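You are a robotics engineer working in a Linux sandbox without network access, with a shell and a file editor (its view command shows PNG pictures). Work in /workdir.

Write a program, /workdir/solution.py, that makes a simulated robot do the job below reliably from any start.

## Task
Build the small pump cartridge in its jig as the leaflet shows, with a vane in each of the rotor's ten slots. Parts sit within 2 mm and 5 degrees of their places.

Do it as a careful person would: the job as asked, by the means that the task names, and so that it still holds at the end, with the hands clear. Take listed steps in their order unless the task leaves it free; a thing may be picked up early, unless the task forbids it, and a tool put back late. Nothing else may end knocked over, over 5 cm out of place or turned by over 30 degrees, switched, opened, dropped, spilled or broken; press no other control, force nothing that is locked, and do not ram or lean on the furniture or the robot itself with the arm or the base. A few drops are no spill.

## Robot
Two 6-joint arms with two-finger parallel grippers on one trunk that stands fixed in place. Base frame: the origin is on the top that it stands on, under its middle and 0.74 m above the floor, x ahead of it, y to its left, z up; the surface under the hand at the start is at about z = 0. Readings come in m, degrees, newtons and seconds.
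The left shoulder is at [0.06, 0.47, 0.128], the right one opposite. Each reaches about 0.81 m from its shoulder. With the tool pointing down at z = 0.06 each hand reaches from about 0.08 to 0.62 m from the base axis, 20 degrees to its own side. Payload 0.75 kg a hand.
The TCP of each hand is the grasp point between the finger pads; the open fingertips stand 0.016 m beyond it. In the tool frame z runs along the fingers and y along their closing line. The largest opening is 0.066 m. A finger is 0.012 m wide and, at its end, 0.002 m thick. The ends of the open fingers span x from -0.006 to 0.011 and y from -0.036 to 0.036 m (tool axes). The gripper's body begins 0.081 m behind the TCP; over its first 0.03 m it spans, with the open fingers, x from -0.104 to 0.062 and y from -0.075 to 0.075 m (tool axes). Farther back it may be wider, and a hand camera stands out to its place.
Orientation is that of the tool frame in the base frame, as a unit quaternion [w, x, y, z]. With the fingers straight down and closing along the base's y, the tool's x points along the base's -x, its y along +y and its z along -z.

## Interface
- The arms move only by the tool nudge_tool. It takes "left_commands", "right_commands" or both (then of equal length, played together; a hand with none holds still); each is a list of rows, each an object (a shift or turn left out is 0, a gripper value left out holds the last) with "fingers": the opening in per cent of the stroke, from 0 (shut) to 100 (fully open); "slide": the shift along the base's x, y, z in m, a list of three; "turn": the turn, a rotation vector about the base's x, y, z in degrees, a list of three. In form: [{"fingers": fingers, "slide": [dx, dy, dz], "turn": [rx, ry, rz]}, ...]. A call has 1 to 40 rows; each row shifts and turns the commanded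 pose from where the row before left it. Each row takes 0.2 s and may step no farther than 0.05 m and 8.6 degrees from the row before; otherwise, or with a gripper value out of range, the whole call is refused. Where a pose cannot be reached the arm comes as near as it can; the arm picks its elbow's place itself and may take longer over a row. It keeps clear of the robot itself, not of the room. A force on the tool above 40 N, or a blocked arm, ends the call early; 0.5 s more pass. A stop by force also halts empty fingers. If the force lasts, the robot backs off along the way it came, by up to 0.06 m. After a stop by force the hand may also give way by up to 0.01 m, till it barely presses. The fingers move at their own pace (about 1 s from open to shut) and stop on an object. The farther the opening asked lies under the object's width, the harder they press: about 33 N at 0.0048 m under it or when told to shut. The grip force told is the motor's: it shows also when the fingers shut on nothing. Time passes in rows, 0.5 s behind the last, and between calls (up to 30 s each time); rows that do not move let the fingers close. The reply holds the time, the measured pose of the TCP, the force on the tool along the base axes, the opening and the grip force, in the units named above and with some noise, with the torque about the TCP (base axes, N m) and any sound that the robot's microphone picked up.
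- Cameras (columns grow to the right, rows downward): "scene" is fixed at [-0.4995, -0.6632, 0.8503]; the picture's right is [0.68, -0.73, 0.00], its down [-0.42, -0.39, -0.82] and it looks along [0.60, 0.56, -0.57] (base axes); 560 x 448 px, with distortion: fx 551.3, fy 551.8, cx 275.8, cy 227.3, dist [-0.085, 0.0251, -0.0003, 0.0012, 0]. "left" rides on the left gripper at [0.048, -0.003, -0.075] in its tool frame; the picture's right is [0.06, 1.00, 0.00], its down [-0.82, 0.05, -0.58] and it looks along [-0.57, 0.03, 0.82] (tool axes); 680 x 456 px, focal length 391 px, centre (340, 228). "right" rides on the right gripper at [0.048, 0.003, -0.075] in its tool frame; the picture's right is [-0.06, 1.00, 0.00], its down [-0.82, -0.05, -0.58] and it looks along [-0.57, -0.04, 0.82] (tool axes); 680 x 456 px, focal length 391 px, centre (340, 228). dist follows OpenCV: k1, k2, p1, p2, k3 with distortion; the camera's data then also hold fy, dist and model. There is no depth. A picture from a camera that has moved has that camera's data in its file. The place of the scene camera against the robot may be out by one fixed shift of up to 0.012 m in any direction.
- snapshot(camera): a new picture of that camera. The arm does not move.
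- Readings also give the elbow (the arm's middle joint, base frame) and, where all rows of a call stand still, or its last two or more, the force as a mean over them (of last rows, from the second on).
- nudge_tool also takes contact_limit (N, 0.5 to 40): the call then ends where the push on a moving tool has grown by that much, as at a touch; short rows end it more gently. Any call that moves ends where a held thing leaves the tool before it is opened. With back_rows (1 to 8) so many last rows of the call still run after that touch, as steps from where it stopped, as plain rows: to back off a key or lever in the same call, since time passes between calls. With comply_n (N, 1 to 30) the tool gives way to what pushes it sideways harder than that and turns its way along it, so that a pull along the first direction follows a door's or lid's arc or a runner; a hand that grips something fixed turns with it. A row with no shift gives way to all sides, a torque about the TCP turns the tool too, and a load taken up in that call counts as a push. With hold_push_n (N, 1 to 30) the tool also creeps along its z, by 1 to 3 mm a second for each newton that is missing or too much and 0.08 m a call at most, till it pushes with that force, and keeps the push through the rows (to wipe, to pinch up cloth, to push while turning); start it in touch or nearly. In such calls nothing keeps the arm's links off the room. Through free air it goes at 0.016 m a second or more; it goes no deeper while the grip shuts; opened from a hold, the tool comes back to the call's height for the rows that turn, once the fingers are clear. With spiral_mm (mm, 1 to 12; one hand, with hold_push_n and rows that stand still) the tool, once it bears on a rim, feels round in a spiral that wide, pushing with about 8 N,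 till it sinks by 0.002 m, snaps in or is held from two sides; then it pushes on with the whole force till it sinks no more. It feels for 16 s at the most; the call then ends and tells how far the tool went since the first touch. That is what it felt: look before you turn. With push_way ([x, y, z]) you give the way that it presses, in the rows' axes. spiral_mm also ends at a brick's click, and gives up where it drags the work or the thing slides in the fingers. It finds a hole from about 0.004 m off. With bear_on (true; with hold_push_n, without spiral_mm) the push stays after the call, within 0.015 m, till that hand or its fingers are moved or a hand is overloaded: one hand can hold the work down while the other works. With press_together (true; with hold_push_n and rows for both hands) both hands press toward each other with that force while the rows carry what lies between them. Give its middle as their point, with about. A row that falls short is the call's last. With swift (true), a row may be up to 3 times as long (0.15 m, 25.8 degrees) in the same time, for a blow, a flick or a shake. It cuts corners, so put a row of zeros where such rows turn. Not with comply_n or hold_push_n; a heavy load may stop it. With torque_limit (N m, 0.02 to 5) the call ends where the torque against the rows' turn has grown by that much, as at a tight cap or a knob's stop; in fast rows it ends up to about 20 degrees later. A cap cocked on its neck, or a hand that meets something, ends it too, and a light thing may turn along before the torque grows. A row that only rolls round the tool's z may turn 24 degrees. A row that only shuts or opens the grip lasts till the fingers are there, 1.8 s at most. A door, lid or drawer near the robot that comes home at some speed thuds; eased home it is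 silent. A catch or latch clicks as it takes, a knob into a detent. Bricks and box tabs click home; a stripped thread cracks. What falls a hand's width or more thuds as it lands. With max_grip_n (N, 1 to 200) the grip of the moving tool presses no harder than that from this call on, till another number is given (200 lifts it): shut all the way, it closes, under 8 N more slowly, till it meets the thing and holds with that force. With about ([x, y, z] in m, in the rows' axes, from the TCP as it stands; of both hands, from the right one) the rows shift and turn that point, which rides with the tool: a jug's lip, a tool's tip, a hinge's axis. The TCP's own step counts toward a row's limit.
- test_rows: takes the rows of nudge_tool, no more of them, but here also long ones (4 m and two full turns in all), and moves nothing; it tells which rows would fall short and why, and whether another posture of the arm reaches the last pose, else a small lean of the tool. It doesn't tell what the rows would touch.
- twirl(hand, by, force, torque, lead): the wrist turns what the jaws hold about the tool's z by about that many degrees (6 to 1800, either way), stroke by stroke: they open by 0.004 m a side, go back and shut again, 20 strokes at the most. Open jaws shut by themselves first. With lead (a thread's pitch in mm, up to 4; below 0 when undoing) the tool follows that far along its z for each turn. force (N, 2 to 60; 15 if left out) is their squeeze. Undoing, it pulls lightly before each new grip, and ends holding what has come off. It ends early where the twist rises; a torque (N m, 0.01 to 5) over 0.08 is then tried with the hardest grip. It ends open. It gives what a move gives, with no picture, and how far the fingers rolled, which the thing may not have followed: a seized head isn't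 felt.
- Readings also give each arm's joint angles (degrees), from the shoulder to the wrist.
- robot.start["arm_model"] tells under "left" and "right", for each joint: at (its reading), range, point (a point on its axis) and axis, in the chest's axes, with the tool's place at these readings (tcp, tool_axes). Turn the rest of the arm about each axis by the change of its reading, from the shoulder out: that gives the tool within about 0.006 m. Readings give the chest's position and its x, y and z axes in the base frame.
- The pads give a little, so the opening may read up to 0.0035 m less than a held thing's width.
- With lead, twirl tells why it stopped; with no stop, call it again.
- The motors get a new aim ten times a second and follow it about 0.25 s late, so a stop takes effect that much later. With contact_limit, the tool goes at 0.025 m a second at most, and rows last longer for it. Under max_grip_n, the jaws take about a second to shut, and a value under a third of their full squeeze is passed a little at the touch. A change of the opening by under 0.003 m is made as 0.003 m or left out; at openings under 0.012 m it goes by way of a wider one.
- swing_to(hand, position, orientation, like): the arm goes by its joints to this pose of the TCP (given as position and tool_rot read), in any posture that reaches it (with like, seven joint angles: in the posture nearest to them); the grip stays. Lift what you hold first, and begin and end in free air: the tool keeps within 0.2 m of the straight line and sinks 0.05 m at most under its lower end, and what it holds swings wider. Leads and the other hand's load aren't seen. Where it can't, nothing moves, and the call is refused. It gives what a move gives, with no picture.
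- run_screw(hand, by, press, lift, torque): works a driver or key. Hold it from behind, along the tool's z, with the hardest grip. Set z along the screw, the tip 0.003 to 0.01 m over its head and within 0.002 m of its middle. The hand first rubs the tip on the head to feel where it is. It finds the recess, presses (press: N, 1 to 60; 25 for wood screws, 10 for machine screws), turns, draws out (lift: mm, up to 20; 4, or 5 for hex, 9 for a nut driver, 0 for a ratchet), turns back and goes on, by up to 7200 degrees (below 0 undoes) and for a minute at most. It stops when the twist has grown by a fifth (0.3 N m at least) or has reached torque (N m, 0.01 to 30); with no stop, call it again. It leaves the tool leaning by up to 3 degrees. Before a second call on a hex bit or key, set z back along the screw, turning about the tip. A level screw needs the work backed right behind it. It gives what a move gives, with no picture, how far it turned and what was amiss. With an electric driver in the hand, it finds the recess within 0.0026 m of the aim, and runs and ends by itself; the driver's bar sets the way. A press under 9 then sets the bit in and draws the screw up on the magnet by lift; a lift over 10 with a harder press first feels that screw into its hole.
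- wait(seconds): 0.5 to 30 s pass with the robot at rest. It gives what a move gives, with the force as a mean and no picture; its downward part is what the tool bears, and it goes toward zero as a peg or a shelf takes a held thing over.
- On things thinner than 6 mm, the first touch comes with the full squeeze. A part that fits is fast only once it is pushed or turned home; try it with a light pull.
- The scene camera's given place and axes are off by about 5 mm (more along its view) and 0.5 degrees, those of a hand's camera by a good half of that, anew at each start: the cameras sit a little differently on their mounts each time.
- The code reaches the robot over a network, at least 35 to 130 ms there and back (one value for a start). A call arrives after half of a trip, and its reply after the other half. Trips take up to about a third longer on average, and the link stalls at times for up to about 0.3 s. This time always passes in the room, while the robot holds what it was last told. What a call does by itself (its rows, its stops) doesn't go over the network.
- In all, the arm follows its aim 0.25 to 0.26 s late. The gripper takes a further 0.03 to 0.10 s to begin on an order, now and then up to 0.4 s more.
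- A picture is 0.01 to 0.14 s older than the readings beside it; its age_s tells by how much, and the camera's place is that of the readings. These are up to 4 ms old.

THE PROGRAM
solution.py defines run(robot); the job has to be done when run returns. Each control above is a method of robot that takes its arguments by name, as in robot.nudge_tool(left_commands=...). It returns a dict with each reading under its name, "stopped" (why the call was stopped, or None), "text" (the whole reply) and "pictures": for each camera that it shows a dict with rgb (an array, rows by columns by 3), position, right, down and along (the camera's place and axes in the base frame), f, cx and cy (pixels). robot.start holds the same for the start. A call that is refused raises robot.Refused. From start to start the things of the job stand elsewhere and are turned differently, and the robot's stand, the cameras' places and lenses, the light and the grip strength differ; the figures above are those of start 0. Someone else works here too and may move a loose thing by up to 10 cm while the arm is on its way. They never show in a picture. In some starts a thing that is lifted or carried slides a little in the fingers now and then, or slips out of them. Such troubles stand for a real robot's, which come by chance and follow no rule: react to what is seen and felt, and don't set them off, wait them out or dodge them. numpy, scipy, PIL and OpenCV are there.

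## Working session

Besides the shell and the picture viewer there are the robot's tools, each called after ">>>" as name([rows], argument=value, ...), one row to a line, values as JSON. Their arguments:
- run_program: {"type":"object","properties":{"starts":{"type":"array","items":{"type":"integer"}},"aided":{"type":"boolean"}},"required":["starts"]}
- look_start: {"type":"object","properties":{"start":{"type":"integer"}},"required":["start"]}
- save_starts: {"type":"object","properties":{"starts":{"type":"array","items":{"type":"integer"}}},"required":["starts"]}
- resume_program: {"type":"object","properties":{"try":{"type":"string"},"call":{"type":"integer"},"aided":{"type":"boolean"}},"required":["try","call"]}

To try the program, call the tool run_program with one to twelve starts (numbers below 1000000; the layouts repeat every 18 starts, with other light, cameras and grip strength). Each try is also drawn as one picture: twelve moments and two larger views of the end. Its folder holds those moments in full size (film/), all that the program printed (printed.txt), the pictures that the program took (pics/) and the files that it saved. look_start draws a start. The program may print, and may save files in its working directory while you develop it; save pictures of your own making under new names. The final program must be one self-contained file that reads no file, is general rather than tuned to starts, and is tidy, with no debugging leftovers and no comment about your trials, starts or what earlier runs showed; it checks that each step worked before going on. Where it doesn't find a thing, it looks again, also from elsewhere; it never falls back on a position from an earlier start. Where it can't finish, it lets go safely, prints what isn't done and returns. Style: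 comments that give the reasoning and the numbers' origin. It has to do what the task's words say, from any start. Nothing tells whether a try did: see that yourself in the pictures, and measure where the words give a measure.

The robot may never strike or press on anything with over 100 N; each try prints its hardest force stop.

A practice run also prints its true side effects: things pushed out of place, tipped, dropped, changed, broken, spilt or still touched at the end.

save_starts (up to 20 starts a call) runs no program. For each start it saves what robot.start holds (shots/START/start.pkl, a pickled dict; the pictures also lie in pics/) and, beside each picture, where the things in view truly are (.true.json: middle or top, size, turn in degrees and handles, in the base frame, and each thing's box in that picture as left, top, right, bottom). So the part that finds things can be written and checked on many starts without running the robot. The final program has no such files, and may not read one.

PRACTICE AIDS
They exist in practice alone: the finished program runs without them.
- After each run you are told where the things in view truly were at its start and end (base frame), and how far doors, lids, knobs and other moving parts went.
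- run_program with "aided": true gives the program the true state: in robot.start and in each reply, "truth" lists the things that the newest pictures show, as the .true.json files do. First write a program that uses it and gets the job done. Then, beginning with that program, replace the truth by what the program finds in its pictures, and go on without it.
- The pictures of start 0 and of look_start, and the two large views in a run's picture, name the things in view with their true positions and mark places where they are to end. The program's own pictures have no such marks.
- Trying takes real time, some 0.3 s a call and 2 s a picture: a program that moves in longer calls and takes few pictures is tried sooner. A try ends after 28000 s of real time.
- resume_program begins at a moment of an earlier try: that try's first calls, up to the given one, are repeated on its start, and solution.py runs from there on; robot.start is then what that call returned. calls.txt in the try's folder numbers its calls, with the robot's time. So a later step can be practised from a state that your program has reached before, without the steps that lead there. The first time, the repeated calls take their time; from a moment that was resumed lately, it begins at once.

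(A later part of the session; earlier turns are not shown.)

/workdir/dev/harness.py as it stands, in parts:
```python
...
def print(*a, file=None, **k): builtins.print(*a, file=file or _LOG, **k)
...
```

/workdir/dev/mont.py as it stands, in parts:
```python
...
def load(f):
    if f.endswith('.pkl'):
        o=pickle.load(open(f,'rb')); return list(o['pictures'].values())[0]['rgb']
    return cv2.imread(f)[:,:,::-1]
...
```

```bash
cd /workdir && cat src/f_parts.py
```

```text
# ---------------------------------------------------------------- putting one thing into another

PUSH = 7.0      # how far the command goes below a rim; the arm presses with about 1 N for each mm
ENTERED = 3.5   # sunk this far below the rim, a thing is in: heights are seen to about 1 mm


def grasp_at(point, depth, yaw, lean):
    """The tool pose that has the pads reach depth below a point on a thing's top."""
    axes = pointing_down(yaw, lean)
    return pose(point - UP * depth / 2 - axes @ (FINGERTIP - UP * depth / 2), axes)


def reach_for(arm, goal, depth, tolerance):
    """Brings the open fingers down on both sides of a thing."""
    arm.come_down(raised(goal, depth + 5), 0.9)
    arm.come_down(goal, tolerance, tries=4)
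    print('at grasp', twist_to(goal, arm.pose))  #D
    if arm.pose[2, 3] > goal[2, 3] + 3:
        raise Trouble("the fingers do not get down beside it")


def see_held(view, shape, held, slack):
    """A held thing's pose in the tool frame. It can only have slid along the pads or turned between them."""
    slides = [(0, 0)] + [(down, turn) for down in (0, 4, 8) for turn in (0, 8, -8, 16, -16) if down or turn]
    best = Sighting(None, 0.0, 0)
    for down, turn in slides:
        slid = raised(view.tool @ pose(axes=rot([0, turn, 0])) @ held, -down)
        best = max(best, view.fit(shape, slid, slack, reaches=WIDE[3 * (shape is VANE):]), key=lambda s: s.score)
        if best.score > GOOD:
            break
    if best.score < FAIR:
        raise Trouble("it does not sit in the fingers as it should")
    print('held', twist_to(np.eye(4), inv(view.tool @ held) @ best.pose))  #D
    return inv(view.tool) @ best.pose


def feel_in(arm, rim, held, spots):
    """Lowers the held thing to the pose rim, where it meets its hole. Each move scatters by about
    0.6 mm, so where it stays on the edge it is slid over the spots (shifts from rim, along its
    own axes) under a light push. Returns whether it went in."""
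    goal = rim @ inv(held)
    arm.come_down(raised(goal, 3), 0.6)
    print('  entry', twist_to(np.eye(4), inv(rim) @ arm.pose @ held))  #D
    arm.creep(twist_to(arm.pose, raised(goal, -PUSH)), step=1.5)
    command = -PUSH
    for spot in np.repeat(spots, 3, axis=0):
        miss = apply(rim, (*spot, 0)) - (arm.pose @ held)[:3, 3]
        print('  feel', spot, twist_to(np.eye(4), inv(rim) @ arm.pose @ held), arm.force)  #D
        if miss[2] > ENTERED:
            return True
        if norm(miss[:2]) > 0.35:
            way = np.r_[miss[:2] * min(1.0, 1.5 / norm(miss[:2])), 0, 0, 0, 0]
            way += arm.slack(way)
            way[2] = min(0.0, -miss[2] - PUSH - command)
            command += way[2]
            count = int(norm(way[:3]) / 0.6) + 1
            arm.play([way / count] * count)
    return (arm.pose @ held)[2, 3] < rim[2, 3] - ENTERED


def sink(arm, height):
    """Lets the tool down to a height, or until it bears on something with about 14 N, and returns
    how far it stays above. A slight rocking keeps a close fit from wedging."""
    command = arm.pose[2, 3]
    for attempt in range(6):
        left = arm.pose[2, 3] - height
        print('  sink', round(left, 1), round(command - height, 1), PT(arm.pose), arm.force)  #D
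        way = min(left, 14.0, command - arm.pose[2, 3] + 14)
        if left < 1 or way < 1:
            break
        count = int(way / 1.5) + 1
        rocking = [np.r_[0, 0, 0, polar(0.6 * (attempt > 1), 90 * row)] for row in range(4 * (count // 4))]
        rocking += [np.zeros(6)] * (count % 4)
        arm.play([np.r_[-UP * way / count, 0, 0, 0] + rock for rock in rocking])
        command -= way
    return arm.pose[2, 3] - height


# ---------------------------------------------------------------- rotor, ring and cover

# built: how it looks in its place; top, width: of what is gripped; depth: how far the fingertips
# reach below that top; opening: of the fingers before; seat: the height of its underside when built
# in; entry: the height at which it first meets the jig; release: how far above its seat it is let
# go (the finger in the ring's bore cannot pass the rotor; the others are pressed down lightly)
Part = namedtuple("Part", "shape built top width depth opening seat entry release")
PARTS = {"rotor": Part(ROTOR, ROTOR, BODY, 62.0, 18.0, STROKE, PLATE_TOP, SHAFT_TOP - 2, -3.0),
         "ring": Part(RING, FILLED_RING, BODY, 12.9, 13.0, 30.0, PLATE_TOP, PIN_TOP, 15.0),
         "cover": Part(COVER, COVER, BOSS_TOP, 36.6, 11.0, 52.0, STACK_TOP, PIN_TOP, -3.0)}
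Plan = namedtuple("Plan", "cost arm grasp turn")
IN_HAND = [2, 2, 2, 3, 3, 3]
# The pins' chamfers catch a hole from 1.2 mm off, so spots 1.5 mm apart leave no gap.
ROUND_SPOTS = [np.zeros(2)] + [polar(1.5, angle)[:2] for angle in range(0, 360, 60)]


def grasps_for(part):
    """Ways to hold a part, in its own frame. Rotor and boss are held across; the ring is too wide
    for that and is held by its wall. The tool may lean about the line along which it closes."""
    for lean in (0, 10, -10, 18, -18, 25, -25, 32, -32):
        for yaw in range(0, 360, 15):
            if part.shape is not RING:
                yield grasp_at(UP * part.top, part.depth, yaw, lean), 0.5 * abs(lean)
                continue
            for side in (-90, 90):
                way = polar(1, yaw + side)
                wall = (RING_RADIUS + 1 / norm(way[:2] / RING_BORE)) / 2
                yield grasp_at(UP * part.top + way * wall, part.depth, yaw, lean), 0.5 * abs(lean) + 6 * abs(way[0])


class Builder(Bench):
    """Puts the large parts on the plate."""

    def __init__(self, robot):
        super().__init__(robot)
        self.built = {}     # name: the part's shape and its pose on the plate

    def stack(self, without=()):
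        """The plate with what is built on it."""
        return combined([(PLATE, np.eye(4))] + [body for name, body in self.built.items() if name not in without])

    def ready(self, arm):
        self.use(arm)
        if not arm.calibrated:
            self.calibrate(arm, self.stack() if self.built else JIG)

    def see_jig(self, view, others=()):
        """Renews the jig's place from a view, if that shows it well. The rotor may have turned, so
        it is left out as soon as the ring gives enough edges."""
        shape, jig = self.stack(["rotor"] if "ring" in self.built else []), upright(self.places["jig"])
        slack = [5, 5, 4, 0.7, 0.7, 1.5]
        if len(view.outline(shape, jig, others)[0]) < 60:
            return False
        sighting = view.fit(shape, jig, slack, others, WIDE)
        if sighting.score < GOOD:
            sighting = max(sighting, view.find(shape, jig, 20, slack, 4, others, count=3), key=lambda s: s.score)
        if sighting.score < FAIR or sighting.seen < 50:
            return False
        self.places["jig"] = sighting.pose
        return True

    def plan(self, part):
        """The best arm, grasp and turn for taking a part from its place to the jig."""
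        place, jig, name = self.places[part.shape.name], self.places["jig"], part.shape.name
        best = Plan(np.inf, None, None, None)
        for arm in self.arms:
            if norm(place[:2, 3] - arm.chain.shoulder[:2]) > 700:
                continue
            for grasp, cost in grasps_for(part):
                cost += (arm is not self.active) * 5
                if cost < best.cost:
                    cost += self.cost(arm, place @ grasp, part.opening, [name])
                if cost < best.cost:
                    cost += arm.strain(raised(place @ grasp, 80))
                for turn in np.arange(90 if part.shape is ROTOR else 0, 450, part.shape.period):
                    if cost >= best.cost:
                        break
                    goal = jig @ level(UP * part.seat, turn) @ grasp
                    if part.shape is ROTOR and abs((inv(jig) @ goal)[0, 1]) > 0.6:
                        continue    # the fingers would come down on the pins
                    total = cost + self.cost(arm, goal, part.opening, [name, "jig"]) + arm.strain(raised(goal, 60))
                    if total < best.cost:
                        best = Plan(total, arm, grasp, turn)
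        return best

    def take(self, part):
        """Finds a part and grips it. Returns the plan and the part's pose in the tool frame."""
        shape = part.shape
        arm = self.plan(part).arm or self.active
        self.ready(arm)
        self.locate(arm, shape)
        plan = self.plan(part)
        arm = plan.arm
        if arm is None:
            raise Trouble("no arm reaches both it and the jig")
        self.ready(arm)
        print('PLAN', shape.name, plan.cost, arm.side, plan.turn, 'lean', 180 - tilt_of(plan.grasp))  #D
        arm.travel(raised(self.places[shape.name] @ plan.grasp, part.depth + 35), opening=part.opening)
        sighting = arm.look().find(shape, self.places[shape.name], 15, LEVEL, yaw_range=5)
        if sighting.score < GOOD:
            raise Trouble("it is no longer where it was")
        reach_for(arm, sighting.pose @ plan.grasp, part.depth, 1.5)
        arm.take_hold(part.width)
        return plan, inv(arm.pose) @ sighting.pose

    def put(self, part, plan, held):
        """Carries the held part to the jig and lowers it to its seat."""
        arm, shape = plan.arm, part.shape

        def seat(height):
            return self.places["jig"] @ level(UP * height, plan.turn)

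        def blindness(T):
            """The part hides the jig from right above it, so the jig is first seen from beside."""
            seen = view.foreseen(T).outline(self.stack(), self.places["jig"], [(shape, T @ held)])[0]
            return (self.cost(arm, T, ignoring=[shape.name]) - min(len(seen), 200) / 2
                    + 0.5 * norm(((T @ held) - seat(0))[:2, 3]))

        def look():
            nonlocal held
            view = arm.look()
            held = see_held(view, shape, held, IN_HAND)
            return self.see_jig(view, [(shape, view.tool @ held)])
        arm.lift(45)
        view = arm.look()
        asides = [nudged(seat(PIN_TOP + 25) @ inv(held), np.r_[polar(far, angle), 0, 0, 0])
                  for far in (45, 70, 100) for angle in range(0, 360, 30)]
        for aside in sorted(asides, key=blindness)[:5]:
            arm.travel(aside)
            seen = look()
            arm.go(seat(PIN_TOP + 22) @ inv(held), speed=15)
            arm.come_down(seat(part.entry + 10) @ inv(held), 1.5, tries=2)
            if (look() or seen) and feel_in(arm, seat(part.entry), held, ROUND_SPOTS):
                if sink(arm, (seat(part.seat + part.release) @ inv(held))[2, 3]) < 5:
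                    return
            arm.lift(PIN_TOP + 20 - (arm.pose @ held)[2, 3])
        raise Trouble("it does not go in")

    def press(self, arm, point, height):
        """Pushes down with the shut fingertips from above a point until they are at a height."""
        goal = min((grasp_at(point, 0, yaw, lean) for lean in (0, -20) for yaw in range(0, 360, 30)),
                   key=lambda T: self.cost(arm, T, 0, ["jig"]))
        arm.travel(raised(goal, 25), opening=0.0)
        arm.come_down(raised(goal, 4), 1.0)
        sink(arm, goal[2, 3] + height - point[2])
        arm.lift(45)

    def sits(self, part):
        """Looks whether a part sits in its place. One that hangs on the way there is pressed down."""
        arm, name = self.active, part.shape.name
        for view in self.views_of(arm, apply(self.places["jig"], UP * STACK_TOP), (170, 190, 170, 210)):
            jig = upright(self.places["jig"])
            for height in part.seat + np.array([0, 7, 14, 21]):
                sighting = view.find(part.built, jig @ pose(UP * height), 8, [3, 3, 5, 2, 2, 10],
                                     18 if part.shape is ROTOR else 4, [(self.stack(), jig)])
                if sighting.score > FAIR:
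                    break
            else:
                continue
            found = inv(jig) @ sighting.pose
            print('SEATED', name, P(found), sighting.score)  #D
            if found[2, 3] < part.seat + 3 and tilt_of(found) < 4:
                self.built[name] = part.built, level(UP * part.seat, yaw_of(found) if part.shape is ROTOR else 0)
                self.see_jig(view)
                return True
            radius = {"rotor": 16, "ring": 40, "cover": 14}[name]
            point = max(apply(sighting.pose, [[0, y, part.top] for y in (-radius, radius)]), key=lambda p: p[2])
            self.press(arm, point, jig[2, 3] + part.seat + part.top - 3)
        return False

    def build_in(self, name):
        part = PARTS[name]
        for _ in range(6):
            source = None
            try:
                plan, held = self.take(part)
                source = plan.arm.pose
                self.put(part, plan, held)
                self.places[name] = upright(self.places["jig"])
            except Trouble as trouble:
                print(f"The {name}: {trouble}.")
                if isinstance(trouble, Slip):
                    self.places[name] = level((*(self.active.pose @ held)[:2, 3], 0), 0)
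                elif self.active.holding:
                    self.active.travel(raised(source, 25))
                    sink(self.active, source[2, 3])
            self.active.let_go(45)
            if norm((self.places[name] - self.places["jig"])[:2, 3]) < 30 and self.sits(part):
                del self.places[name]
                return
        raise Trouble(f"the {name} could not be built in")
```

```bash
cd /workdir && cat src/g_vanes.py; cat dev/harness.py dev/x7.py dev/build.sh dev/sum.sh dev/lib.py dev/t3.py dev/t5.py dev/show.py; ls
```

```text
# ---------------------------------------------------------------- the vanes
# Every vane goes in at the same side of the ring, where the cam leaves the most room and the
# slot lies in the arm's own plane, so that the shoulder's and elbow's errors run along the slot.
# The vane then serves as a handle to turn the next slot there.

VANE_GRIP = 8.0                    # how far the pads reach down a vane
VANE_OPENING = 16.0
SLOT_AIM, SLOT_HOME = 27.8, 25.6   # radii of a vane's middle: halfway in its room, and at the slot's foot
SLOTS = np.arange(10) * SLOT_PITCH
SLOT_SPOTS = [(0, 0), (-1.0, 0), (0, 0.7), (0, -0.7)]   # a vane's x runs along its slot
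LEANS = (-22, -15, -28, -34, -8, 0)   # leaning back, the camera sees under the fingers and the arm reaches farther
FAR = 300.0                        # a cost from which on a vane counts as out of reach
Station = namedtuple("Station", "arm bearing way")


def vane_grasp(lean):
    return grasp_at(UP * BODY, VANE_GRIP, 0, lean)


def in_slot(frame, slot, radius, height):
    """A vane's pose at a slot's bearing. Its x points inward, so the camera stays outside."""
    return frame @ level(polar(radius, slot, height), slot + 180)


def slot_is_filled(view, rotor, slot):
    """An empty slot has under 0.7 of the brightness of the rotor's top beside it, a vane's end
    over 1.0. None if the view does not show the slot."""
    inside = apply(rotor, [polar(radius, slot, BODY) for radius in np.arange(25, 29.1, 0.5)])
    beside = apply(rotor, [polar(radius, slot + off, BODY) for radius in (24, 26, 28) for off in (-14, 14)])
    if not view.unhidden(np.vstack([inside, beside]), [(PLATE, rotor @ pose(-UP * PLATE_TOP))]).all():
        return None
    inside, beside = (np.median(view.colours(view.project(points)[None]).mean(2)) for points in (inside, beside))
    print('   slot', slot, round(inside), round(beside))  #D
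    return inside > 0.8 * beside


class Assembler(Builder):
    """Also fills the rotor's slots."""

    def __init__(self, robot):
        super().__init__(robot)
        self.stock = list(range(len(POCKETS)))
        self.empty = list(SLOTS)    # bearings of the empty slots, on the rotor

    @property
    def rotor(self):
        return self.places["jig"] @ self.built["rotor"][1]

    def see_rotor(self, view, others=()):
        """Renews the jig's place, the rotor's turn on the shaft and its place within its bore's play."""
        if not self.see_jig(view, others):
            return False
        jig = self.places["jig"]
        sighting = view.find(ROTOR, jig @ level(UP * PLATE_TOP, yaw_of(self.built["rotor"][1])), 2,
                             [0.5, 0.5, 0.5, 0.4, 0.4, 10], others=[(self.stack(["rotor"]), jig), *others])
        if sighting.score > FAIR:
            self.built["rotor"] = ROTOR, inv(jig) @ sighting.pose
        return sighting.score > FAIR

    def count_slots(self, arm):
        """Looks from above which of the ten slots are empty."""
        votes = {slot: [] for slot in SLOTS}
        for view in self.views_of(arm, apply(self.places["jig"], UP * STACK_TOP), (150, 160, 170, 180)):
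            if self.see_rotor(view):
                for slot in SLOTS:
                    votes[slot] += [vote for vote in [slot_is_filled(view, self.rotor, slot)] if vote is not None]
            if all(abs(2 * sum(vote) - len(vote)) >= 2 for vote in votes.values()):
                break
        if not all(votes.values()):
            raise Trouble("the rotor's slots cannot be made out")
        self.empty = [slot for slot in SLOTS if np.mean(votes[slot]) <= 0.5]

    # ------------------------------------------------------------ planning

    def in_pocket(self, number, side=0):
        return self.places["block"] @ level(POCKETS[number], side)

    def pocket_cost(self, arm, number, lean):
        """How awkward it is to take a vane, and the side from which it is best done."""
        goals = {side: self.in_pocket(number, side) @ vane_grasp(lean) for side in (0, 180)}
        return min((self.cost(arm, goal, VANE_OPENING, ["block"]) + arm.strain(raised(goal, 50)), side)
                   for side, goal in goals.items())

    def slot_cost(self, arm, slot, turn, lean):
        jig = self.places["jig"]
        entry = in_slot(jig, slot, SLOT_AIM, STACK_TOP + 20) @ vane_grasp(lean)
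        end = in_slot(jig, slot + turn, SLOT_HOME, STACK_TOP - 10) @ vane_grasp(lean)
        cost = sum(self.cost(arm, T, VANE_OPENING, ["jig"]) for T in (entry, end))
        if cost == np.inf or abs(arm.chain.solve(entry) - arm.chain.solve(end)).max() > 180:
            return np.inf
        askew = wrap(yaw_of(jig) + slot - bearing(arm.chain.shoulder - jig[:3, 3]), 180)
        return cost + 0.3 * abs(askew) + 0.3 * abs(wrap(slot - 90, 180)) + 0.3 * abs(lean - LEANS[0])

    def choose_station(self):
        """The arm, the bearing and the way of turning that suit the remaining vanes best."""
        options = []
        for arm in self.arms:
            pockets = np.array([[self.pocket_cost(arm, number, lean)[0] for lean in LEANS] for number in self.stock])
            if np.isfinite(pockets).any():
                for slot in [side + off for side in (-90, 90) for off in range(-30, 31, 10)]:
                    for way in (-1, 1):
                        slots = [self.slot_cost(arm, slot, way * SLOT_PITCH, lean) for lean in LEANS]
                        options.append((np.minimum((pockets + slots).min(1), FAR).mean(), Station(arm, slot, way)))
        cost, station = min(options, key=lambda option: option[0], default=(FAR, None))
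        if cost >= FAR:
            raise Trouble("no arm reaches both the vanes and the jig")
        print('STATION', cost, station.arm.side, station.bearing, station.way)  #D
        return station

    def next_slot(self, station):
        """The empty slot nearest to the station: its bearing on the rotor and in the jig."""
        turn = yaw_of(self.built["rotor"][1])
        return min(((slot, station.bearing + wrap(slot + turn - station.bearing)) for slot in self.empty),
                   key=lambda pair: abs(pair[1] - station.bearing))

    def choose_vane(self, station):
        """The cost, pocket, side and lean for the vane that is easiest to bring to the next slot."""
        arm, slot = station.arm, self.next_slot(station)[1]
        turn = station.bearing + station.way * SLOT_PITCH - slot
        slots = {lean: self.slot_cost(arm, slot, turn, lean) for lean in LEANS}
        return min((cost + slots[lean], number, side, lean) for number in self.stock for lean in LEANS
                   for cost, side in [self.pocket_cost(arm, number, lean)])

    # ------------------------------------------------------------ one vane

    def see_block(self, view, others=()):
        others = [(VANE, self.in_pocket(number)) for number in self.stock] + list(others)
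        sighting = view.find(BLOCK, upright(self.places["block"]), 15, LEVEL, 4, others)
        if sighting.score < GOOD:
            raise Trouble("the block is no longer where it was")
        self.places["block"] = sighting.pose

    def take_vane(self, arm, number, side, lean):
        """Grips the vane in a pocket and returns its pose in the tool frame."""
        print('VANE', number, 'side', side, 'lean', lean)  #D
        grasp = vane_grasp(lean)
        arm.travel(self.in_pocket(number, side) @ pose([-20, 0, 35]) @ grasp, opening=VANE_OPENING)
        view = arm.look()
        self.see_block(view)
        self.stock.remove(number)
        vane = view.fit(VANE, self.in_pocket(number, side), [1, 1, 0.3, 0.5, 0.5, 2], [(BLOCK, self.places["block"])])
        if vane.score < FAIR:
            raise Trouble("its pocket is empty")
        reach_for(arm, vane.pose @ grasp, VANE_GRIP, 0.8)
        arm.take_hold(VANE_THICKNESS)
        # The pads set the vane's plane; only its place and turn in that plane are as they were seen.
        offset = twist_to(np.eye(4), grasp @ inv(arm.pose) @ vane.pose)
        return inv(grasp) @ nudged(np.eye(4), offset * [1, 0, 1, 0, 1, 0])

    def put_vane(self, station, held):
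        """Lowers the held vane into the next slot and turns the rotor on with it."""
        arm = station.arm
        arm.lift(35)
        for _ in range(6):
            slot, there = self.next_slot(station)
            arm.travel(in_slot(self.places["jig"], there, SLOT_AIM, STACK_TOP + 22) @ inv(held))
            arm.come_down(in_slot(self.places["jig"], there, SLOT_AIM, STACK_TOP + 10) @ inv(held), 2.0, tries=2)
            view = arm.look()
            held = see_held(view, VANE, held, [1.5, 0.3, 1.5, 0.7, 3, 0.5])
            if self.see_rotor(view, [(VANE, view.tool @ held)]):
                slot, there = self.next_slot(station)
                print('slot', slot, round(there, 1))  #D
                rim = in_slot(self.rotor, slot, SLOT_AIM, BODY)
                if feel_in(arm, rim, held, SLOT_SPOTS):
                    # The fingertips stop 5 mm above the rotor, and the vane slides the rest.
                    depth = min(apply(rim @ inv(held), gripper_hull(0))[:, 2].min() - rim[2, 3] - 5, BODY - 4)
                    if sink(arm, (rim @ inv(held))[2, 3] - depth) < 4:
                        self.turn_rotor(arm, held, slot, depth, station.bearing + station.way * SLOT_PITCH - there)
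                        return slot
            arm.lift(STACK_TOP + 20 - (arm.pose @ held)[2, 3])
        raise Trouble("it does not go in")

    def turn_rotor(self, arm, held, slot, depth, turn):
        """Leads the vane round, and inward to its slot's foot so that it stays off the cam."""
        poses = [in_slot(self.rotor, slot + t * turn, SLOT_AIM + t * (SLOT_HOME - SLOT_AIM), BODY - depth) @ inv(held)
                 for t in np.linspace(0, 1, 13)]
        twists = [twist_to(a, b) for a, b in zip(poses, poses[1:])]
        arm.play([arm.slack(twists[0])] + twists)
        print('turned', twist_to(np.eye(4), inv(poses[-1] @ held) @ arm.pose @ held), arm.force)  #D
        # Friction keeps the arm about 2 mm short of its command.
        home = in_slot(self.rotor, slot + turn, SLOT_HOME - 2, BODY - depth)
        arm.creep(twist_to(arm.pose, home @ inv(held)) * [1, 1, 0, 0, 0, 1], step=1.5)
        print('turned', twist_to(np.eye(4), inv(poses[-1] @ held) @ arm.pose @ held), arm.force)  #D
        self.built["rotor"] = ROTOR, self.built["rotor"][1] @ level((0, 0, 0), turn)

    def fit_vane(self, station):
        arm = station.arm
        held = self.take_vane(arm, *self.choose_vane(station)[1:])
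        slot = self.put_vane(station, held)
        arm.let_go(30)
        view = arm.look()
        if self.see_rotor(view) and slot_is_filled(view, self.rotor, slot):
            self.empty.remove(slot)
        else:
            self.count_slots(arm)

    def fit_vanes(self):
        station = self.choose_station()
        self.ready(station.arm)
        self.count_slots(station.arm)
        self.locate(station.arm, BLOCK)
        while self.empty:
            if self.choose_vane(station)[0] >= FAR:
                station = self.choose_station()
            self.ready(station.arm)
            self.fit_vane(station)
        self.count_slots(station.arm)
        print('EMPTY', self.empty)  #D

# ---- DEV HARNESS (not in the final program)
import pickle, time, traceback
np.set_printoptions(linewidth=200, suppress=True, precision=2)
import builtins
_LOG = open('log.txt', 'a', buffering=1)
def print(*a, file=None, **k): builtins.print(*a, file=file or _LOG, **k)
DEV = dict(n=0, calls=0, verbose=1)
_look = Arm.look
def _dev_look(self):
    v = _look(self); DEV['n'] += 1; v.n = DEV['n']; v.side = self.side
    pickle.dump(dict(jpg=cv2.imencode('.png', v.rgb.astype(np.uint8))[1], f=v.focal, tool=v.tool, mount=self.mount, opening=self.opening, side=self.side,
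                     reading=self.reading, angles=self.angles, t=self.reply['time_s']), open('v%03d.pkl' % v.n, 'wb'))
    return v
Arm.look = _dev_look
FITS = []
def P(T): return '(%.1f %.1f %.1f y%.1f t%.1f)' % (*T[:3, 3], yaw_of(T), tilt_of(T))
def PT(T): return '(%.1f %.1f %.1f)' % tuple(T[:3, 3])
_depth = [0]
def _wrap(name):
    orig = getattr(View, name)
    def f(self, shape, *a, **k):
        _depth[0] += 1
        try: s = orig(self, shape, *a, **k)
        finally: _depth[0] -= 1
        if not _depth[0]:
            n = getattr(self, 'n', 0); others = k.get('others', a[2] if name == 'fit' and len(a) > 2 else a[4] if name == 'find' and len(a) > 4 else ()); FITS.append((n, shape.name, s.pose, s.score, self.outline(shape, s.pose, others)[1].astype(np.float32)))
            pickle.dump(FITS, open('fits.pkl', 'wb'))
            if DEV['verbose']: print(' v%d %s %s %s sc %.2f n%d' % (n, name, shape.name, P(s.pose), s.score, s.seen))
        return s
    setattr(View, name, f)
_wrap('fit'); _wrap('find')
_note = Arm.note
MOVES = []
def _dev_note(self, reply):
    _note(self, reply); DEV['calls'] += 1
    with open('moves.txt', 'a') as f:
        print('%d t%.1f %s %s F%s w%.1f g%.0f %s' % (DEV['calls'], reply['time_s'], self.side[0], PT(self.pose), np.round(self.force), self.opening, reply[self.side + '_grip_force'], DEV.pop('sent', '')), file=f)
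    extra = {k: v for k, v in reply.items() if 'sound' in k or 'heard' in k}
    if self.stopped or extra: print(' !! t%.1f' % reply['time_s'], self.side, self.stopped, extra, PT(self.pose))
Arm.note = _dev_note
_play = Arm.play
def _dev_play(self, twists, opening=None, rest=1):
    options=''
    DEV['sent'] = 'sent %d %s %s %s' % (len(twists), np.round(np.sum(twists, 0), 1) if len(twists) else '', '' if opening is None else 'op%.1f' % opening, options or '')
    return _play(self, twists, opening, rest)
Arm.play = _dev_play
def save_state(b, name):
    d = dict(places=b.places, built={k: v[1] for k, v in b.built.items()}, stock=b.stock, empty=b.empty, active=b.active.side,
             arms=[dict(offsets=a.offsets, mount=a.mount, lead=a.lead, calibrated=a.calibrated, mount_known=a.mount_known) for a in b.arms])
    pickle.dump(d, open(name + '.pkl', 'wb')); print('STATE', name, 'time', b.active.reply['time_s'])
def load_state(b, path):
    d = pickle.load(open(path, 'rb')); S = {s.name: s for s in (ROTOR, FILLED_RING, COVER)}
    b.places, b.stock, b.empty = d["places"], d["stock"], d["empty"]; b.built = {k: (S[k], v) for k, v in d['built'].items()}
    for a, s in zip(b.arms, d['arms']):
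        a.__dict__.update(s)
        if a.side == d['active']: b.active = a

def run(robot):
    b=Assembler(robot)
    try:
        DEV['verbose']=0
        b.survey([JIG,ROTOR,RING,COVER,BLOCK]);print({k:P(v) for k,v in b.places.items()})
        DEV['verbose']=1
        b.build_in('rotor');b.build_in('ring');b.active.play([]);save_state(b,'ringed')
        b.fit_vanes();b.active.play([]);save_state(b,'vaned')
        b.build_in('cover')
        print('DONE time',b.active.reply['time_s'],time.process_time())
    except Exception:
        print(traceback.format_exc())
        try:
            a=b.active;a.holding=0;a.look();p=a.pose[:3,3]*[1,1,0]
            for v in b.views_of(a,p,(250,300)): pass
        except Exception: print(traceback.format_exc())
#!/bin/sh
# build.sh            -> final program;  build.sh dev [extra.py] -> with the harness
cd /workdir
if [ "$1" = dev ]; then shift; cat src/*.py dev/harness.py "$@" > solution.py; else cat src/*.py | grep -v '#D$' > solution.py; fi
python3 -c "compile(open('solution.py').read(),'s','exec')"
#!/bin/sh
for d in /workdir/runs/$1_start*; do echo "== $(basename $d) $(grep -c '!!' $d/log.txt) stops, $(grep -c '^VANE' $d/log.txt) picks, $(grep -c '  entry' $d/log.txt) entries"; grep -h '^The \|^A vane\|DONE\|Trouble\|Slip\|Error\|Stopped\|STATION' $d/log.txt | grep -v 'raise ' | cut -c1-150 | uniq -c | cut -c6-; done
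"""offline helpers: loads the src files into one namespace"""
import sys,glob,pickle,time; sys.path.insert(0,'/workdir/dev')
for _f in sorted(glob.glob('/workdir/src/[a-y]_*.py')): exec(compile(open(_f).read(),_f,'exec'))
from mont import mont
np.set_printoptions(linewidth=200,suppress=True,precision=2)
def rd(r,h):
    w,x,y,z=r[h+'_tool_rot'];return pose(np.array(r[h+'_position'])*1000,Rotation.from_quat([x,y,z,w]).as_matrix())
def nominal(h):
    s=1 if h=='left' else -1
    al=unit(np.array([-.5738,.0345*s,.8183]));ri=np.array([.06*s,.9982,0]);ri=unit(ri-al*(ri@al))
    return pose([47.6,-2.9*s,-75.7],np.array([ri,np.cross(al,ri),al]).T)
def overlay(v,items,s=2,box=None,rot180=True):
    L=[it if isinstance(it,np.ndarray) else (v.outline(it[0],it[1],it[2] if len(it)>2 else ())[1]) for it in items]
    uv=np.vstack(L+[np.zeros((0,2))])
    if box is None and len(uv): lo=np.maximum(uv.min(0)-12,0).astype(int);hi=np.minimum(uv.max(0)+12,[679,455]).astype(int)
    else: box=box or (0,0,680,456);lo,hi=np.array(box[:2]),np.array(box[2:])
    im=cv2.resize(v.rgb[lo[1]:hi[1],lo[0]:hi[0]].astype(np.uint8),None,fx=s,fy=s,interpolation=cv2.INTER_CUBIC).copy()
    for k,u_ in enumerate(L):
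        for u in u_: cv2.circle(im,tuple(np.round(((u-lo+.5)*s-.5)*16).astype(int)),10 if s<3 else 14,[(255,0,0),(0,255,0),(255,255,0),(255,0,255),(0,255,255)][k%5],-1,cv2.LINE_AA,4)
    return im[::-1,::-1].copy() if rot180 else im
SH={s.name:s for s in(JIG,ROTOR,RING,COVER,BLOCK,VANE)}
def view(run,n):
    d=pickle.load(open(f'/workdir/runs/{run}/v{n:03d}.pkl','rb'))
    v=View(dict(rgb=cv2.imdecode(d['jpg'],1),f=d['f'],cx=340,cy=228),d['tool'],d['mount'],d['opening']);v.d=d;return v
def fits(run,n): return [(SH.get(f[1]),*f[2:]) for f in pickle.load(open(f'/workdir/runs/{run}/fits.pkl','rb')) if f[0]==n]
def PT(T): return '(%.1f %.1f %.1f)' % tuple(T[:3, 3])
def P(T): return '(%.1f %.1f %.1f y%.1f t%.1f)' % (*T[:3, 3], yaw_of(T), tilt_of(T))
from lib import *
from layouts import layout
class R: start=pickle.load(open('/workdir/shots/0/start.pkl','rb'))
JIGS={4:(270,0),10:(220,-50),16:(170,0)}
def bench(s,cls=None):
    d,V=layout(s);b=(cls or Builder)(R);b.active=b.arms[0]
    for k,n in(('jig','outlet plate'),('rotor','slotted rotor'),('ring','small cam ring'),('cover','inlet cover'),('block','vane block')):
        if n in d: b.places[k]=level(np.r_[d[n]['centre'][:2],0]*1000,d[n]['yaw']+(0 if k=='rotor' else 90))
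    if s in JIGS: b.places['jig']=level((*JIGS[s],0),0)
    if s==16: b.places['block']=level((79,-150,0),6)
    return b
if __name__=='__main__':
  for s in range(18):
    b=bench(s);out=[];t=time.time()
    for p in PARTS:
        try:
            pl=b.plan(p);G=b.places[p.shape.name]@pl.grasp;out.append('%s %s c%.0f lean%.0f'%(p.shape.name,pl.arm.side,pl.cost,np.degrees(np.arcsin(-G[2,0]))))
        except Trouble as e: out.append(str(e))
        del b.places[p.shape.name]
    print(s,' | '.join(out),'%.1fs'%(time.time()-t))
from t3 import *
for s in range(18):
    b=bench(s,Assembler);t=time.time()
    for k in('rotor','ring'): del b.places[k]
    b.active=b.arms[1]
    try:
        st=b.choose_station();slots={l:b.slot_cost(st.arm,st.bearing,st.way*36,l) for l in LEANS}
        print(s,PT(b.places['jig']) if 0 else b.places['jig'][:2,3],b.places['block'][:2,3],[('%d:%.0f'%min(((l,b.pocket_cost(st.arm,n,l)[0]+slots[l]) for l in LEANS),key=lambda p:p[1])) for n in range(10)],'%.1fs'%(time.time()-t))
    except Trouble as e: print(s,e)
"""show.py cols scale [box] run:n,n,n run:n ... (n with r suffix: raw)"""
from lib import *
cols=int(sys.argv[1]);sc=float(sys.argv[2]);ims=[];box=(0,0,680,456)
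for a in sys.argv[3:]:
    if ':' not in a: box=tuple(map(int,a.split(',')));continue
    run,ns=a.split(':')
    for n in ns.split(','):
        raw=n.endswith('r');n=int(n.rstrip('r'));v=view(run,n);F=[] if raw else fits(run,n)
        im=overlay(v,[f[3] if len(f)>3 else f[:2] for f in F],sc,box);cv2.putText(im,str(n),(4,16),0,.55,(255,0,255),2);ims.append(im)
mont(ims,cols,'/workdir/pics/m1.png')
dev
pics
runs
shots
solution.py
src
start0
```

```bash
cd /workdir; ls pics | head -50; ls runs | tail -30; ls runs/021_start4 | head -20; cat runs/021_start4/moves.txt | sed -n 50,90p
```

```text
m1.png
m2.png
scenes0.png
scenes1.png
012_start14
013_start0
013_start6
014_start0
015_start0
015_start5
016_start0
016_start6
017_start0
017_start6
018_start0
018_start16
018_start6
019_start0
019_start5
020_start0
020_start5
020_start6
021_start1
021_start10
021_start11
021_start12
021_start15
021_start16
021_start2
021_start3
021_start4
021_start7
021_start8
021_start9
calls.txt
film
film.png
fits.pkl
log.txt
moves.txt
pics
printed.txt
solution.py
v001.pkl
v002.pkl
v003.pkl
v004.pkl
v005.pkl
v006.pkl
v007.pkl
v008.pkl
v009.pkl
v010.pkl
v011.pkl
50 t120.5 r (419.2 -70.7 149.1) F[6. 9. 1.] w66.0 g0 sent 0   
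51 t124.0 r (376.1 8.2 84.5) F[10. 15.  0.] w66.0 g0 sent 7 [-42.5  80.8 -63.6  -0.1   0.3   5.4] op66.0 
52 t124.7 r (376.1 8.2 84.6) F[ 8. 14.  0.] w66.0 g0 sent 0   
53 t127.5 r (378.2 10.3 76.0) F[2. 5. 2.] w66.0 g0 sent 9 [  2.1   1.6 -21.3  -0.4  -0.3   0.9]  
54 t129.5 r (379.5 11.3 67.7) F[-3. -4.  2.] w66.0 g0 sent 6 [  1.1   1.5 -11.4  -0.6   0.4  -0.7]  
55 t131.1 r (376.3 6.8 54.6) F[-0.  3.  2.] w66.0 g0 sent 4 [ -4.1  -4.1 -13.9  -1.5   1.3   0.3]  
56 t132.5 r (378.6 10.8 53.4) F[-3. -3.  1.] w66.0 g0 sent 3 [ 3.8  5.1  2.5  0.9 -0.9  0.3]  
57 t133.7 r (377.7 8.3 46.6) F[10. 15. -1.] w66.0 g0 sent 2 [-1.  -1.7  7.6  0.6 -0.4 -0.7]  
58 t134.9 r (377.8 9.9 47.1) F[ 7. 13. -0.] w66.0 g0 sent 2 [-0.4  1.4 -1.2  0.4 -0.   0.8]  
59 t136.7 r (379.2 10.3 38.9) F[2. 2. 3.] w66.0 g0 sent 5 [ -0.   -2.1 -24.4  -1.    0.4  -0.7]  
60 t138.1 r (376.8 9.4 33.0) F[2. 3. 2.] w66.0 g0 sent 3 [-2.1  0.2 -4.5 -0.1  0.6  0.8]  
61 t139.8 r (376.3 9.7 32.8) F[2. 1. 5.] w61.5 g33 sent 0  op0.0 
62 t140.6 r (376.3 9.8 32.6) F[1. 1. 6.] w61.5 g33 sent 0   
63 t143.2 r (375.4 10.0 66.7) F[  3.   5. -10.] w61.5 g33 sent 9 [ 1.9  3.3 61.4  1.3 -0.8 -0. ]  
64 t144.0 r (375.4 10.0 67.0) F[ 3.  5. -8.] w61.5 g33 sent 0   
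65 t145.4 r (367.1 3.2 55.9) F[-6. -9. -7.] w61.5 g33 sent 3 [-17.4 -11.4  66.    1.4  -0.7  11.7]  
66 t146.6 r (363.3 -0.9 49.3) F[-2. -4. -5.] w61.5 g33 sent 3 [-9.1 -4.6 77.3  4.1 -2.6  6.7]  
67 t147.9 r (357.9 -6.3 40.1) F[-2. -3. -4.] w61.5 g33 sent 4 [-5.3 -0.5 84.   5.7 -3.5  3.2]  
68 t149.2 r (355.9 -7.9 37.2) F[5. 7. 2.] w61.6 g33 sent 4 [ 0.1  4.9 93.3  7.5 -4.3  1.5]  
69 t152.6 r (373.8 8.3 33.8) F[12. 20. -8.] w61.6 g33 sent 13 [ 20.4  17.7  21.    7.1  -5.6 -10.8]  
70 t153.6 r (373.7 8.2 33.7) F[10. 19. -7.] w61.5 g33 sent 1 [ 0.   0.  -1.2  0.   0.   0. ]  
71 t154.6 r (373.8 8.2 33.7) F[11. 18. -8.] w61.5 g33 sent 1 [ 0.   0.  -1.1  0.   0.   0. ]  
72 t155.6 r (373.9 8.3 33.7) F[10. 18. -7.] w61.5 g33 sent 1 [ 0.   0.  -1.1  0.   0.   0. ]  
73 t156.6 r (374.0 8.5 33.8) F[ 9. 16. -7.] w61.5 g32 sent 1 [ 0.   0.  -1.1  0.   0.   0. ]  
74 t157.7 r (374.1 8.6 34.0) F[ 8. 14. -8.] w61.6 g33 sent 1 [ 0.   0.  -1.2  0.   0.   0. ]  
75 t158.6 r (374.2 9.2 33.6) F[ 8. 13. -7.] w61.6 g33 sent 1 [ 0.   0.  -1.4  0.   0.   0. ]  
76 t159.8 r (375.9 10.1 40.2) F[ 9. 14. -2.] w66.0 g0 sent 0  op72.6 
77 t160.6 r (375.9 10.1 40.4) F[ 9. 15. -1.] w66.0 g0 sent 0   
78 t163.2 r (377.9 12.8 91.0) F[ 1.  1. -4.] w66.0 g0 sent 9 [ 0.6  2.8 55.2  0.9 -0.3  0.5]  
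79 t170.5 r (382.1 -36.2 142.4) F[10. 12.  2.] w66.0 g0 sent 26 [  4.6 -52.6  44.8  19.5  19.3 -94.9] op66.0 
80 t171.3 r (382.1 -36.2 142.5) F[10. 12.  1.] w66.0 g0 sent 0   
81 t178.1 r (375.9 7.7 82.4) F[10. 17.  0.] w66.0 g0 sent 24 [ -8.1  46.  -56.8 -15.9 -15.6  94.6] op66.0 
82 t178.9 r (375.8 7.6 82.6) F[10. 17.  1.] w66.0 g0 sent 0   
83 t181.5 r (375.3 9.8 75.6) F[ 9. 15. -1.] w66.0 g0 sent 8 [ 0.1  2.9 -6.7  2.1 -3.8  0.3]  
84 t183.5 r (375.5 9.1 70.1) F[-3. -6.  0.] w66.0 g0 sent 6 [  0.4  -0.2 -22.6  -2.1   1.2  -0. ]  
85 t185.3 r (375.6 12.1 60.2) F[-2. -4.  1.] w66.0 g0 sent 5 [ -0.    2.3 -10.4  -0.    0.4   0.1]  
86 t186.7 r (373.5 8.6 53.1) F[0. 1. 3.] w66.0 g0 sent 3 [-0.9 -7.1 -7.8 -1.4  1.   0.3]  
87 t187.9 r (376.3 8.3 51.6) F[ 6. 11.  0.] w66.0 g0 sent 2 [ 4.   2.3 10.7  1.7 -1.5 -0.8]  
88 t189.1 r (375.3 9.1 50.0) F[ 6. 10. -2.] w66.0 g0 sent 2 [-4.   2.9 -0.1  0.2  0.1  1.1]  
89 t191.1 r (374.2 10.3 38.3) F[1. 2. 4.] w66.0 g0 sent 6 [ -0.6  -1.7 -27.1  -1.2   0.5  -0.8]  
90 t192.5 r (375.2 8.8 33.7) F[1. 1. 3.] w66.0 g0 sent 3 [ 2.4 -1.9 -4.1  0.2  0.4  0.4]  
```

View /workdir/start0/pics/000_scene.png

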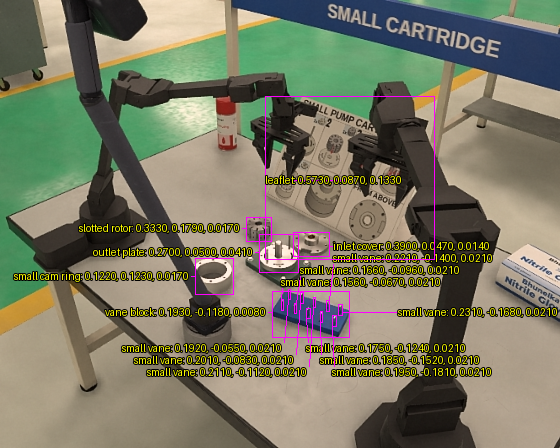

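```bash
cd /workdir && for s in 4 16 10; do echo "=== $s"; grep -n '!!\|PLAN\|^The' runs/021_start$s/log.txt | head -14 | cut -c1-260; done; sed -n 60,72p runs/021_start4/calls.txt | cut -c1-400; python3 - <<'E'
import pickle
s=pickle.load(open('/workdir/shots/0/start.pkl','rb'))
print(s.keys()); print(s['arm_model']['right'])
E
```

```text
=== 4
10:PLAN rotor 22.482954637623383 right 378.0 lean 0.0
12:The rotor: it is no longer where it was.
14:PLAN rotor 18.464166320268973 right 378.0 lean 10.000000000000028
17: !! t145.4 right stopped in row 3 (right hand): the force on the tool passed its limit at 40 N (the readings are from after the stop); the commanded pose is now the measured one {} (367.1 3.2 55.9)
18: !! t146.6 right stopped in row 4 (right hand): the force on the tool passed its limit at 40 N (the readings are from after the stop); the commanded pose is now the measured one {} (363.3 -0.9 49.3)
19: !! t147.9 right stopped in row 4 (right hand): the force on the tool passed its limit at 40 N (the readings are from after the stop); the commanded pose is now the measured one {} (357.9 -6.3 40.1)
20: !! t149.2 right stopped in row 4 (right hand): the force on the tool passed its limit at 40 N (the readings are from after the stop); the commanded pose is now the measured one {} (355.9 -7.9 37.2)
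21:The rotor: the right arm does not get there: stopped in row 4 (right hand): the force on the tool passed its limit at 40 N (the readings are from after the stop); the commanded pose is now the measured one.
29:PLAN rotor 19.89547800495494 right 198.0 lean 10.000000000000028
32: !! t201.6 right stopped in row 15 (right hand): the force on the tool passed its limit at 40 N (the readings are from after the stop); the commanded pose is now the measured one {} (372.8 3.6 117.5)
33: !! t204.4 right stopped in row 10 (right hand): the force on the tool passed its limit at 40 N (the readings are from after the stop); the commanded pose is now the measured one {} (366.1 -7.6 82.6)
34: !! t206.7 right stopped in row 7 (right hand): the force on the tool passed its limit at 40 N (the readings are from after the stop); the commanded pose is now the measured one {} (357.8 -17.7 49.9)
35: !! t208.9 right stopped in row 9 (right hand): the force on the tool passed its limit at 40 N (the readings are from after the stop); the commanded pose is now the measured one {} (350.4 -32.6 37.4)
36:The rotor: the right arm does not get there: stopped in row 9 (right hand): the force on the tool passed its limit at 40 N (the readings are from after the stop); the commanded pose is now the measured one.
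=== 16
10:PLAN rotor 19.767045505777205 right 90.0 lean 17.99999999999997
13: !! t144.0 right stopped in row 24 (right hand): the force on the tool passed its limit at 40 N (the readings are from after the stop); the commanded pose is now the measured one {} (207.5 65.5 105.7)
14: !! t145.1 right stopped in row 3 (right hand): the force on the tool passed its limit at 40 N (the readings are from after the stop); the commanded pose is now the measured one {} (205.4 59.1 65.9)
15: !! t146.3 right stopped in row 3 (right hand): the force on the tool passed its limit at 40 N (the readings are from after the stop); the commanded pose is now the measured one {} (205.0 55.5 55.3)
16: !! t147.5 right stopped in row 4 (right hand): the force on the tool passed its limit at 40 N (the readings are from after the stop); the commanded pose is now the measured one {} (204.9 54.3 55.8)
17:The rotor: the right arm does not get there: stopped in row 4 (right hand): the force on the tool passed its limit at 40 N (the readings are from after the stop); the commanded pose is now the measured one.
18: !! t149.7 right stopped in row 8 (right hand): the force on the tool passed its limit at 40 N (the readings are from after the stop); the commanded pose is now the measured one {} (237.0 42.8 38.4)
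19: !! t152.4 right stopped in row 11 (right hand): the force on the tool passed its limit at 40 N (the readings are from after the stop); the commanded pose is now the measured one {} (246.4 47.0 82.5)
20: !! t153.8 right stopped in row 4 (right hand): the force on the tool passed its limit at 40 N (the readings are from after the stop); the commanded pose is now the measured one {} (247.0 45.7 51.2)
21: !! t155.2 right stopped in row 5 (right hand): the force on the tool passed its limit at 40 N (the readings are from after the stop); the commanded pose is now the measured one {} (249.8 44.5 34.0)
=== 10
10:PLAN rotor 3.3783648493142193 right 378.0 lean 0.0
13: !! t124.3 right stopped in row 4 (right hand): the held thing left the tool; the commanded pose is now the measured one {} (320.3 -65.9 156.2)
14:The rotor: it slipped out of the fingers.
16:PLAN rotor 3.4500727880025455 right 378.0 lean 0.0
41:PLAN ring 35.20185007748997 left 0 lean 32.0
47: !! t282.6 left stopped in row 6 (left hand): the force on the tool passed its limit at 40 N (the readings are from after the stop); the commanded pose is now the measured one {} (216.1 -9.4 102.5)
51: !! t296.4 left stopped in row 5 (left hand): the arm was blocked; the commanded pose is now the measured one {} (213.1 -15.7 100.4)
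62: !! t311.9 left stopped in row 5 (left hand): the force on the tool passed its limit at 40 N (the readings are from after the stop); the commanded pose is now the measured one {} (250.9 8.3 96.2)
78:The ring: it does not sit in the fingers as it should.
79: !! t322.9 left row 10 (row 10: the arm would meet the robot's body; short by 0.027 m and 2.0 degrees) {} (52.0 89.0 142.2)
87:PLAN ring 40.62803118674626 left 0 lean 32.0
92: !! t377.9 left stopped in row 4 (left hand): the force on the tool passed its limit at 40 N (the readings are from after the stop); the commanded pose is now the measured one {} (214.7 -10.6 103.0)
115: !! t420.6 left stopped in row 5 (left hand): the force on the tool passed its limit at 40 N (the readings are from after the stop); the commanded pose is now the measured one {} (215.7 5.8 104.0)
116:The ring: it slipped out of the fingers.
60 112.7 s nudge_tool
61 112.8 s snapshot
62 113.8 s nudge_tool
63 114.6 s nudge_tool
64 117.2 s nudge_tool
65 119.7 s nudge_tool
66 120.5 s nudge_tool
67 120.6 s snapshot
68 124.0 s nudge_tool
69 124.7 s nudge_tool
70 124.8 s snapshot
71 127.5 s nudge_tool
72 129.5 s nudge_tool
dict_keys(['stopped', 'text', 'time_s', 'left_position', 'left_tool_rot', 'left_force', 'left_wrist_torque', 'left_gripper_width', 'left_grip_force', 'left_joint angles', 'left_elbow', 'right_position', 'right_tool_rot', 'right_force', 'right_wrist_torque', 'right_gripper_width', 'right_grip_force', 'right_joint angles', 'right_elbow', 'chest position', 'chest axes', 'pictures', 'arm_model'])
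{'at': [49.47, 2.76, 0.0, 73.05, 0.1, 104.85, 49.18], 'range': [[-175.0, 175.0], [-104.0, 70.0], [0.0, 0.0], [2.0, 178.0], [-175.0, 175.0], [-105.0, 126.0], [-175.0, 175.0]], 'point': [[0.06, -0.47, -0.048], [0.06, -0.47, 0.0], [0.06, -0.47, 0.0], [0.108, -0.4138, 0.2968], [0.2341, -0.2664, 0.3458], [0.2971, -0.1927, 0.3703], [0.2961, -0.1935, 0.2656]], 'axis': [[0.0, 0.0, 1.0], [-0.7601, 0.6498, 0.0], [0.0, 0.0, 0.0], [-0.7601, 0.6498, 0.0], [0.63, 0.7369, 0.2451], [-0.7603, 0.6495, 0.0017], [-0.0088, -0.0077, -0.9999]], 'slides': [False, False, False, False, False, False, False], 'tcp': [0.2954, -0.1943, 0.1706], 'tool_axes': [[-1.0, -0.0047, 0.008], [-0.0048, 1.0, -0.0076], [-0.008, -0.0077, -0.9999]]}
```

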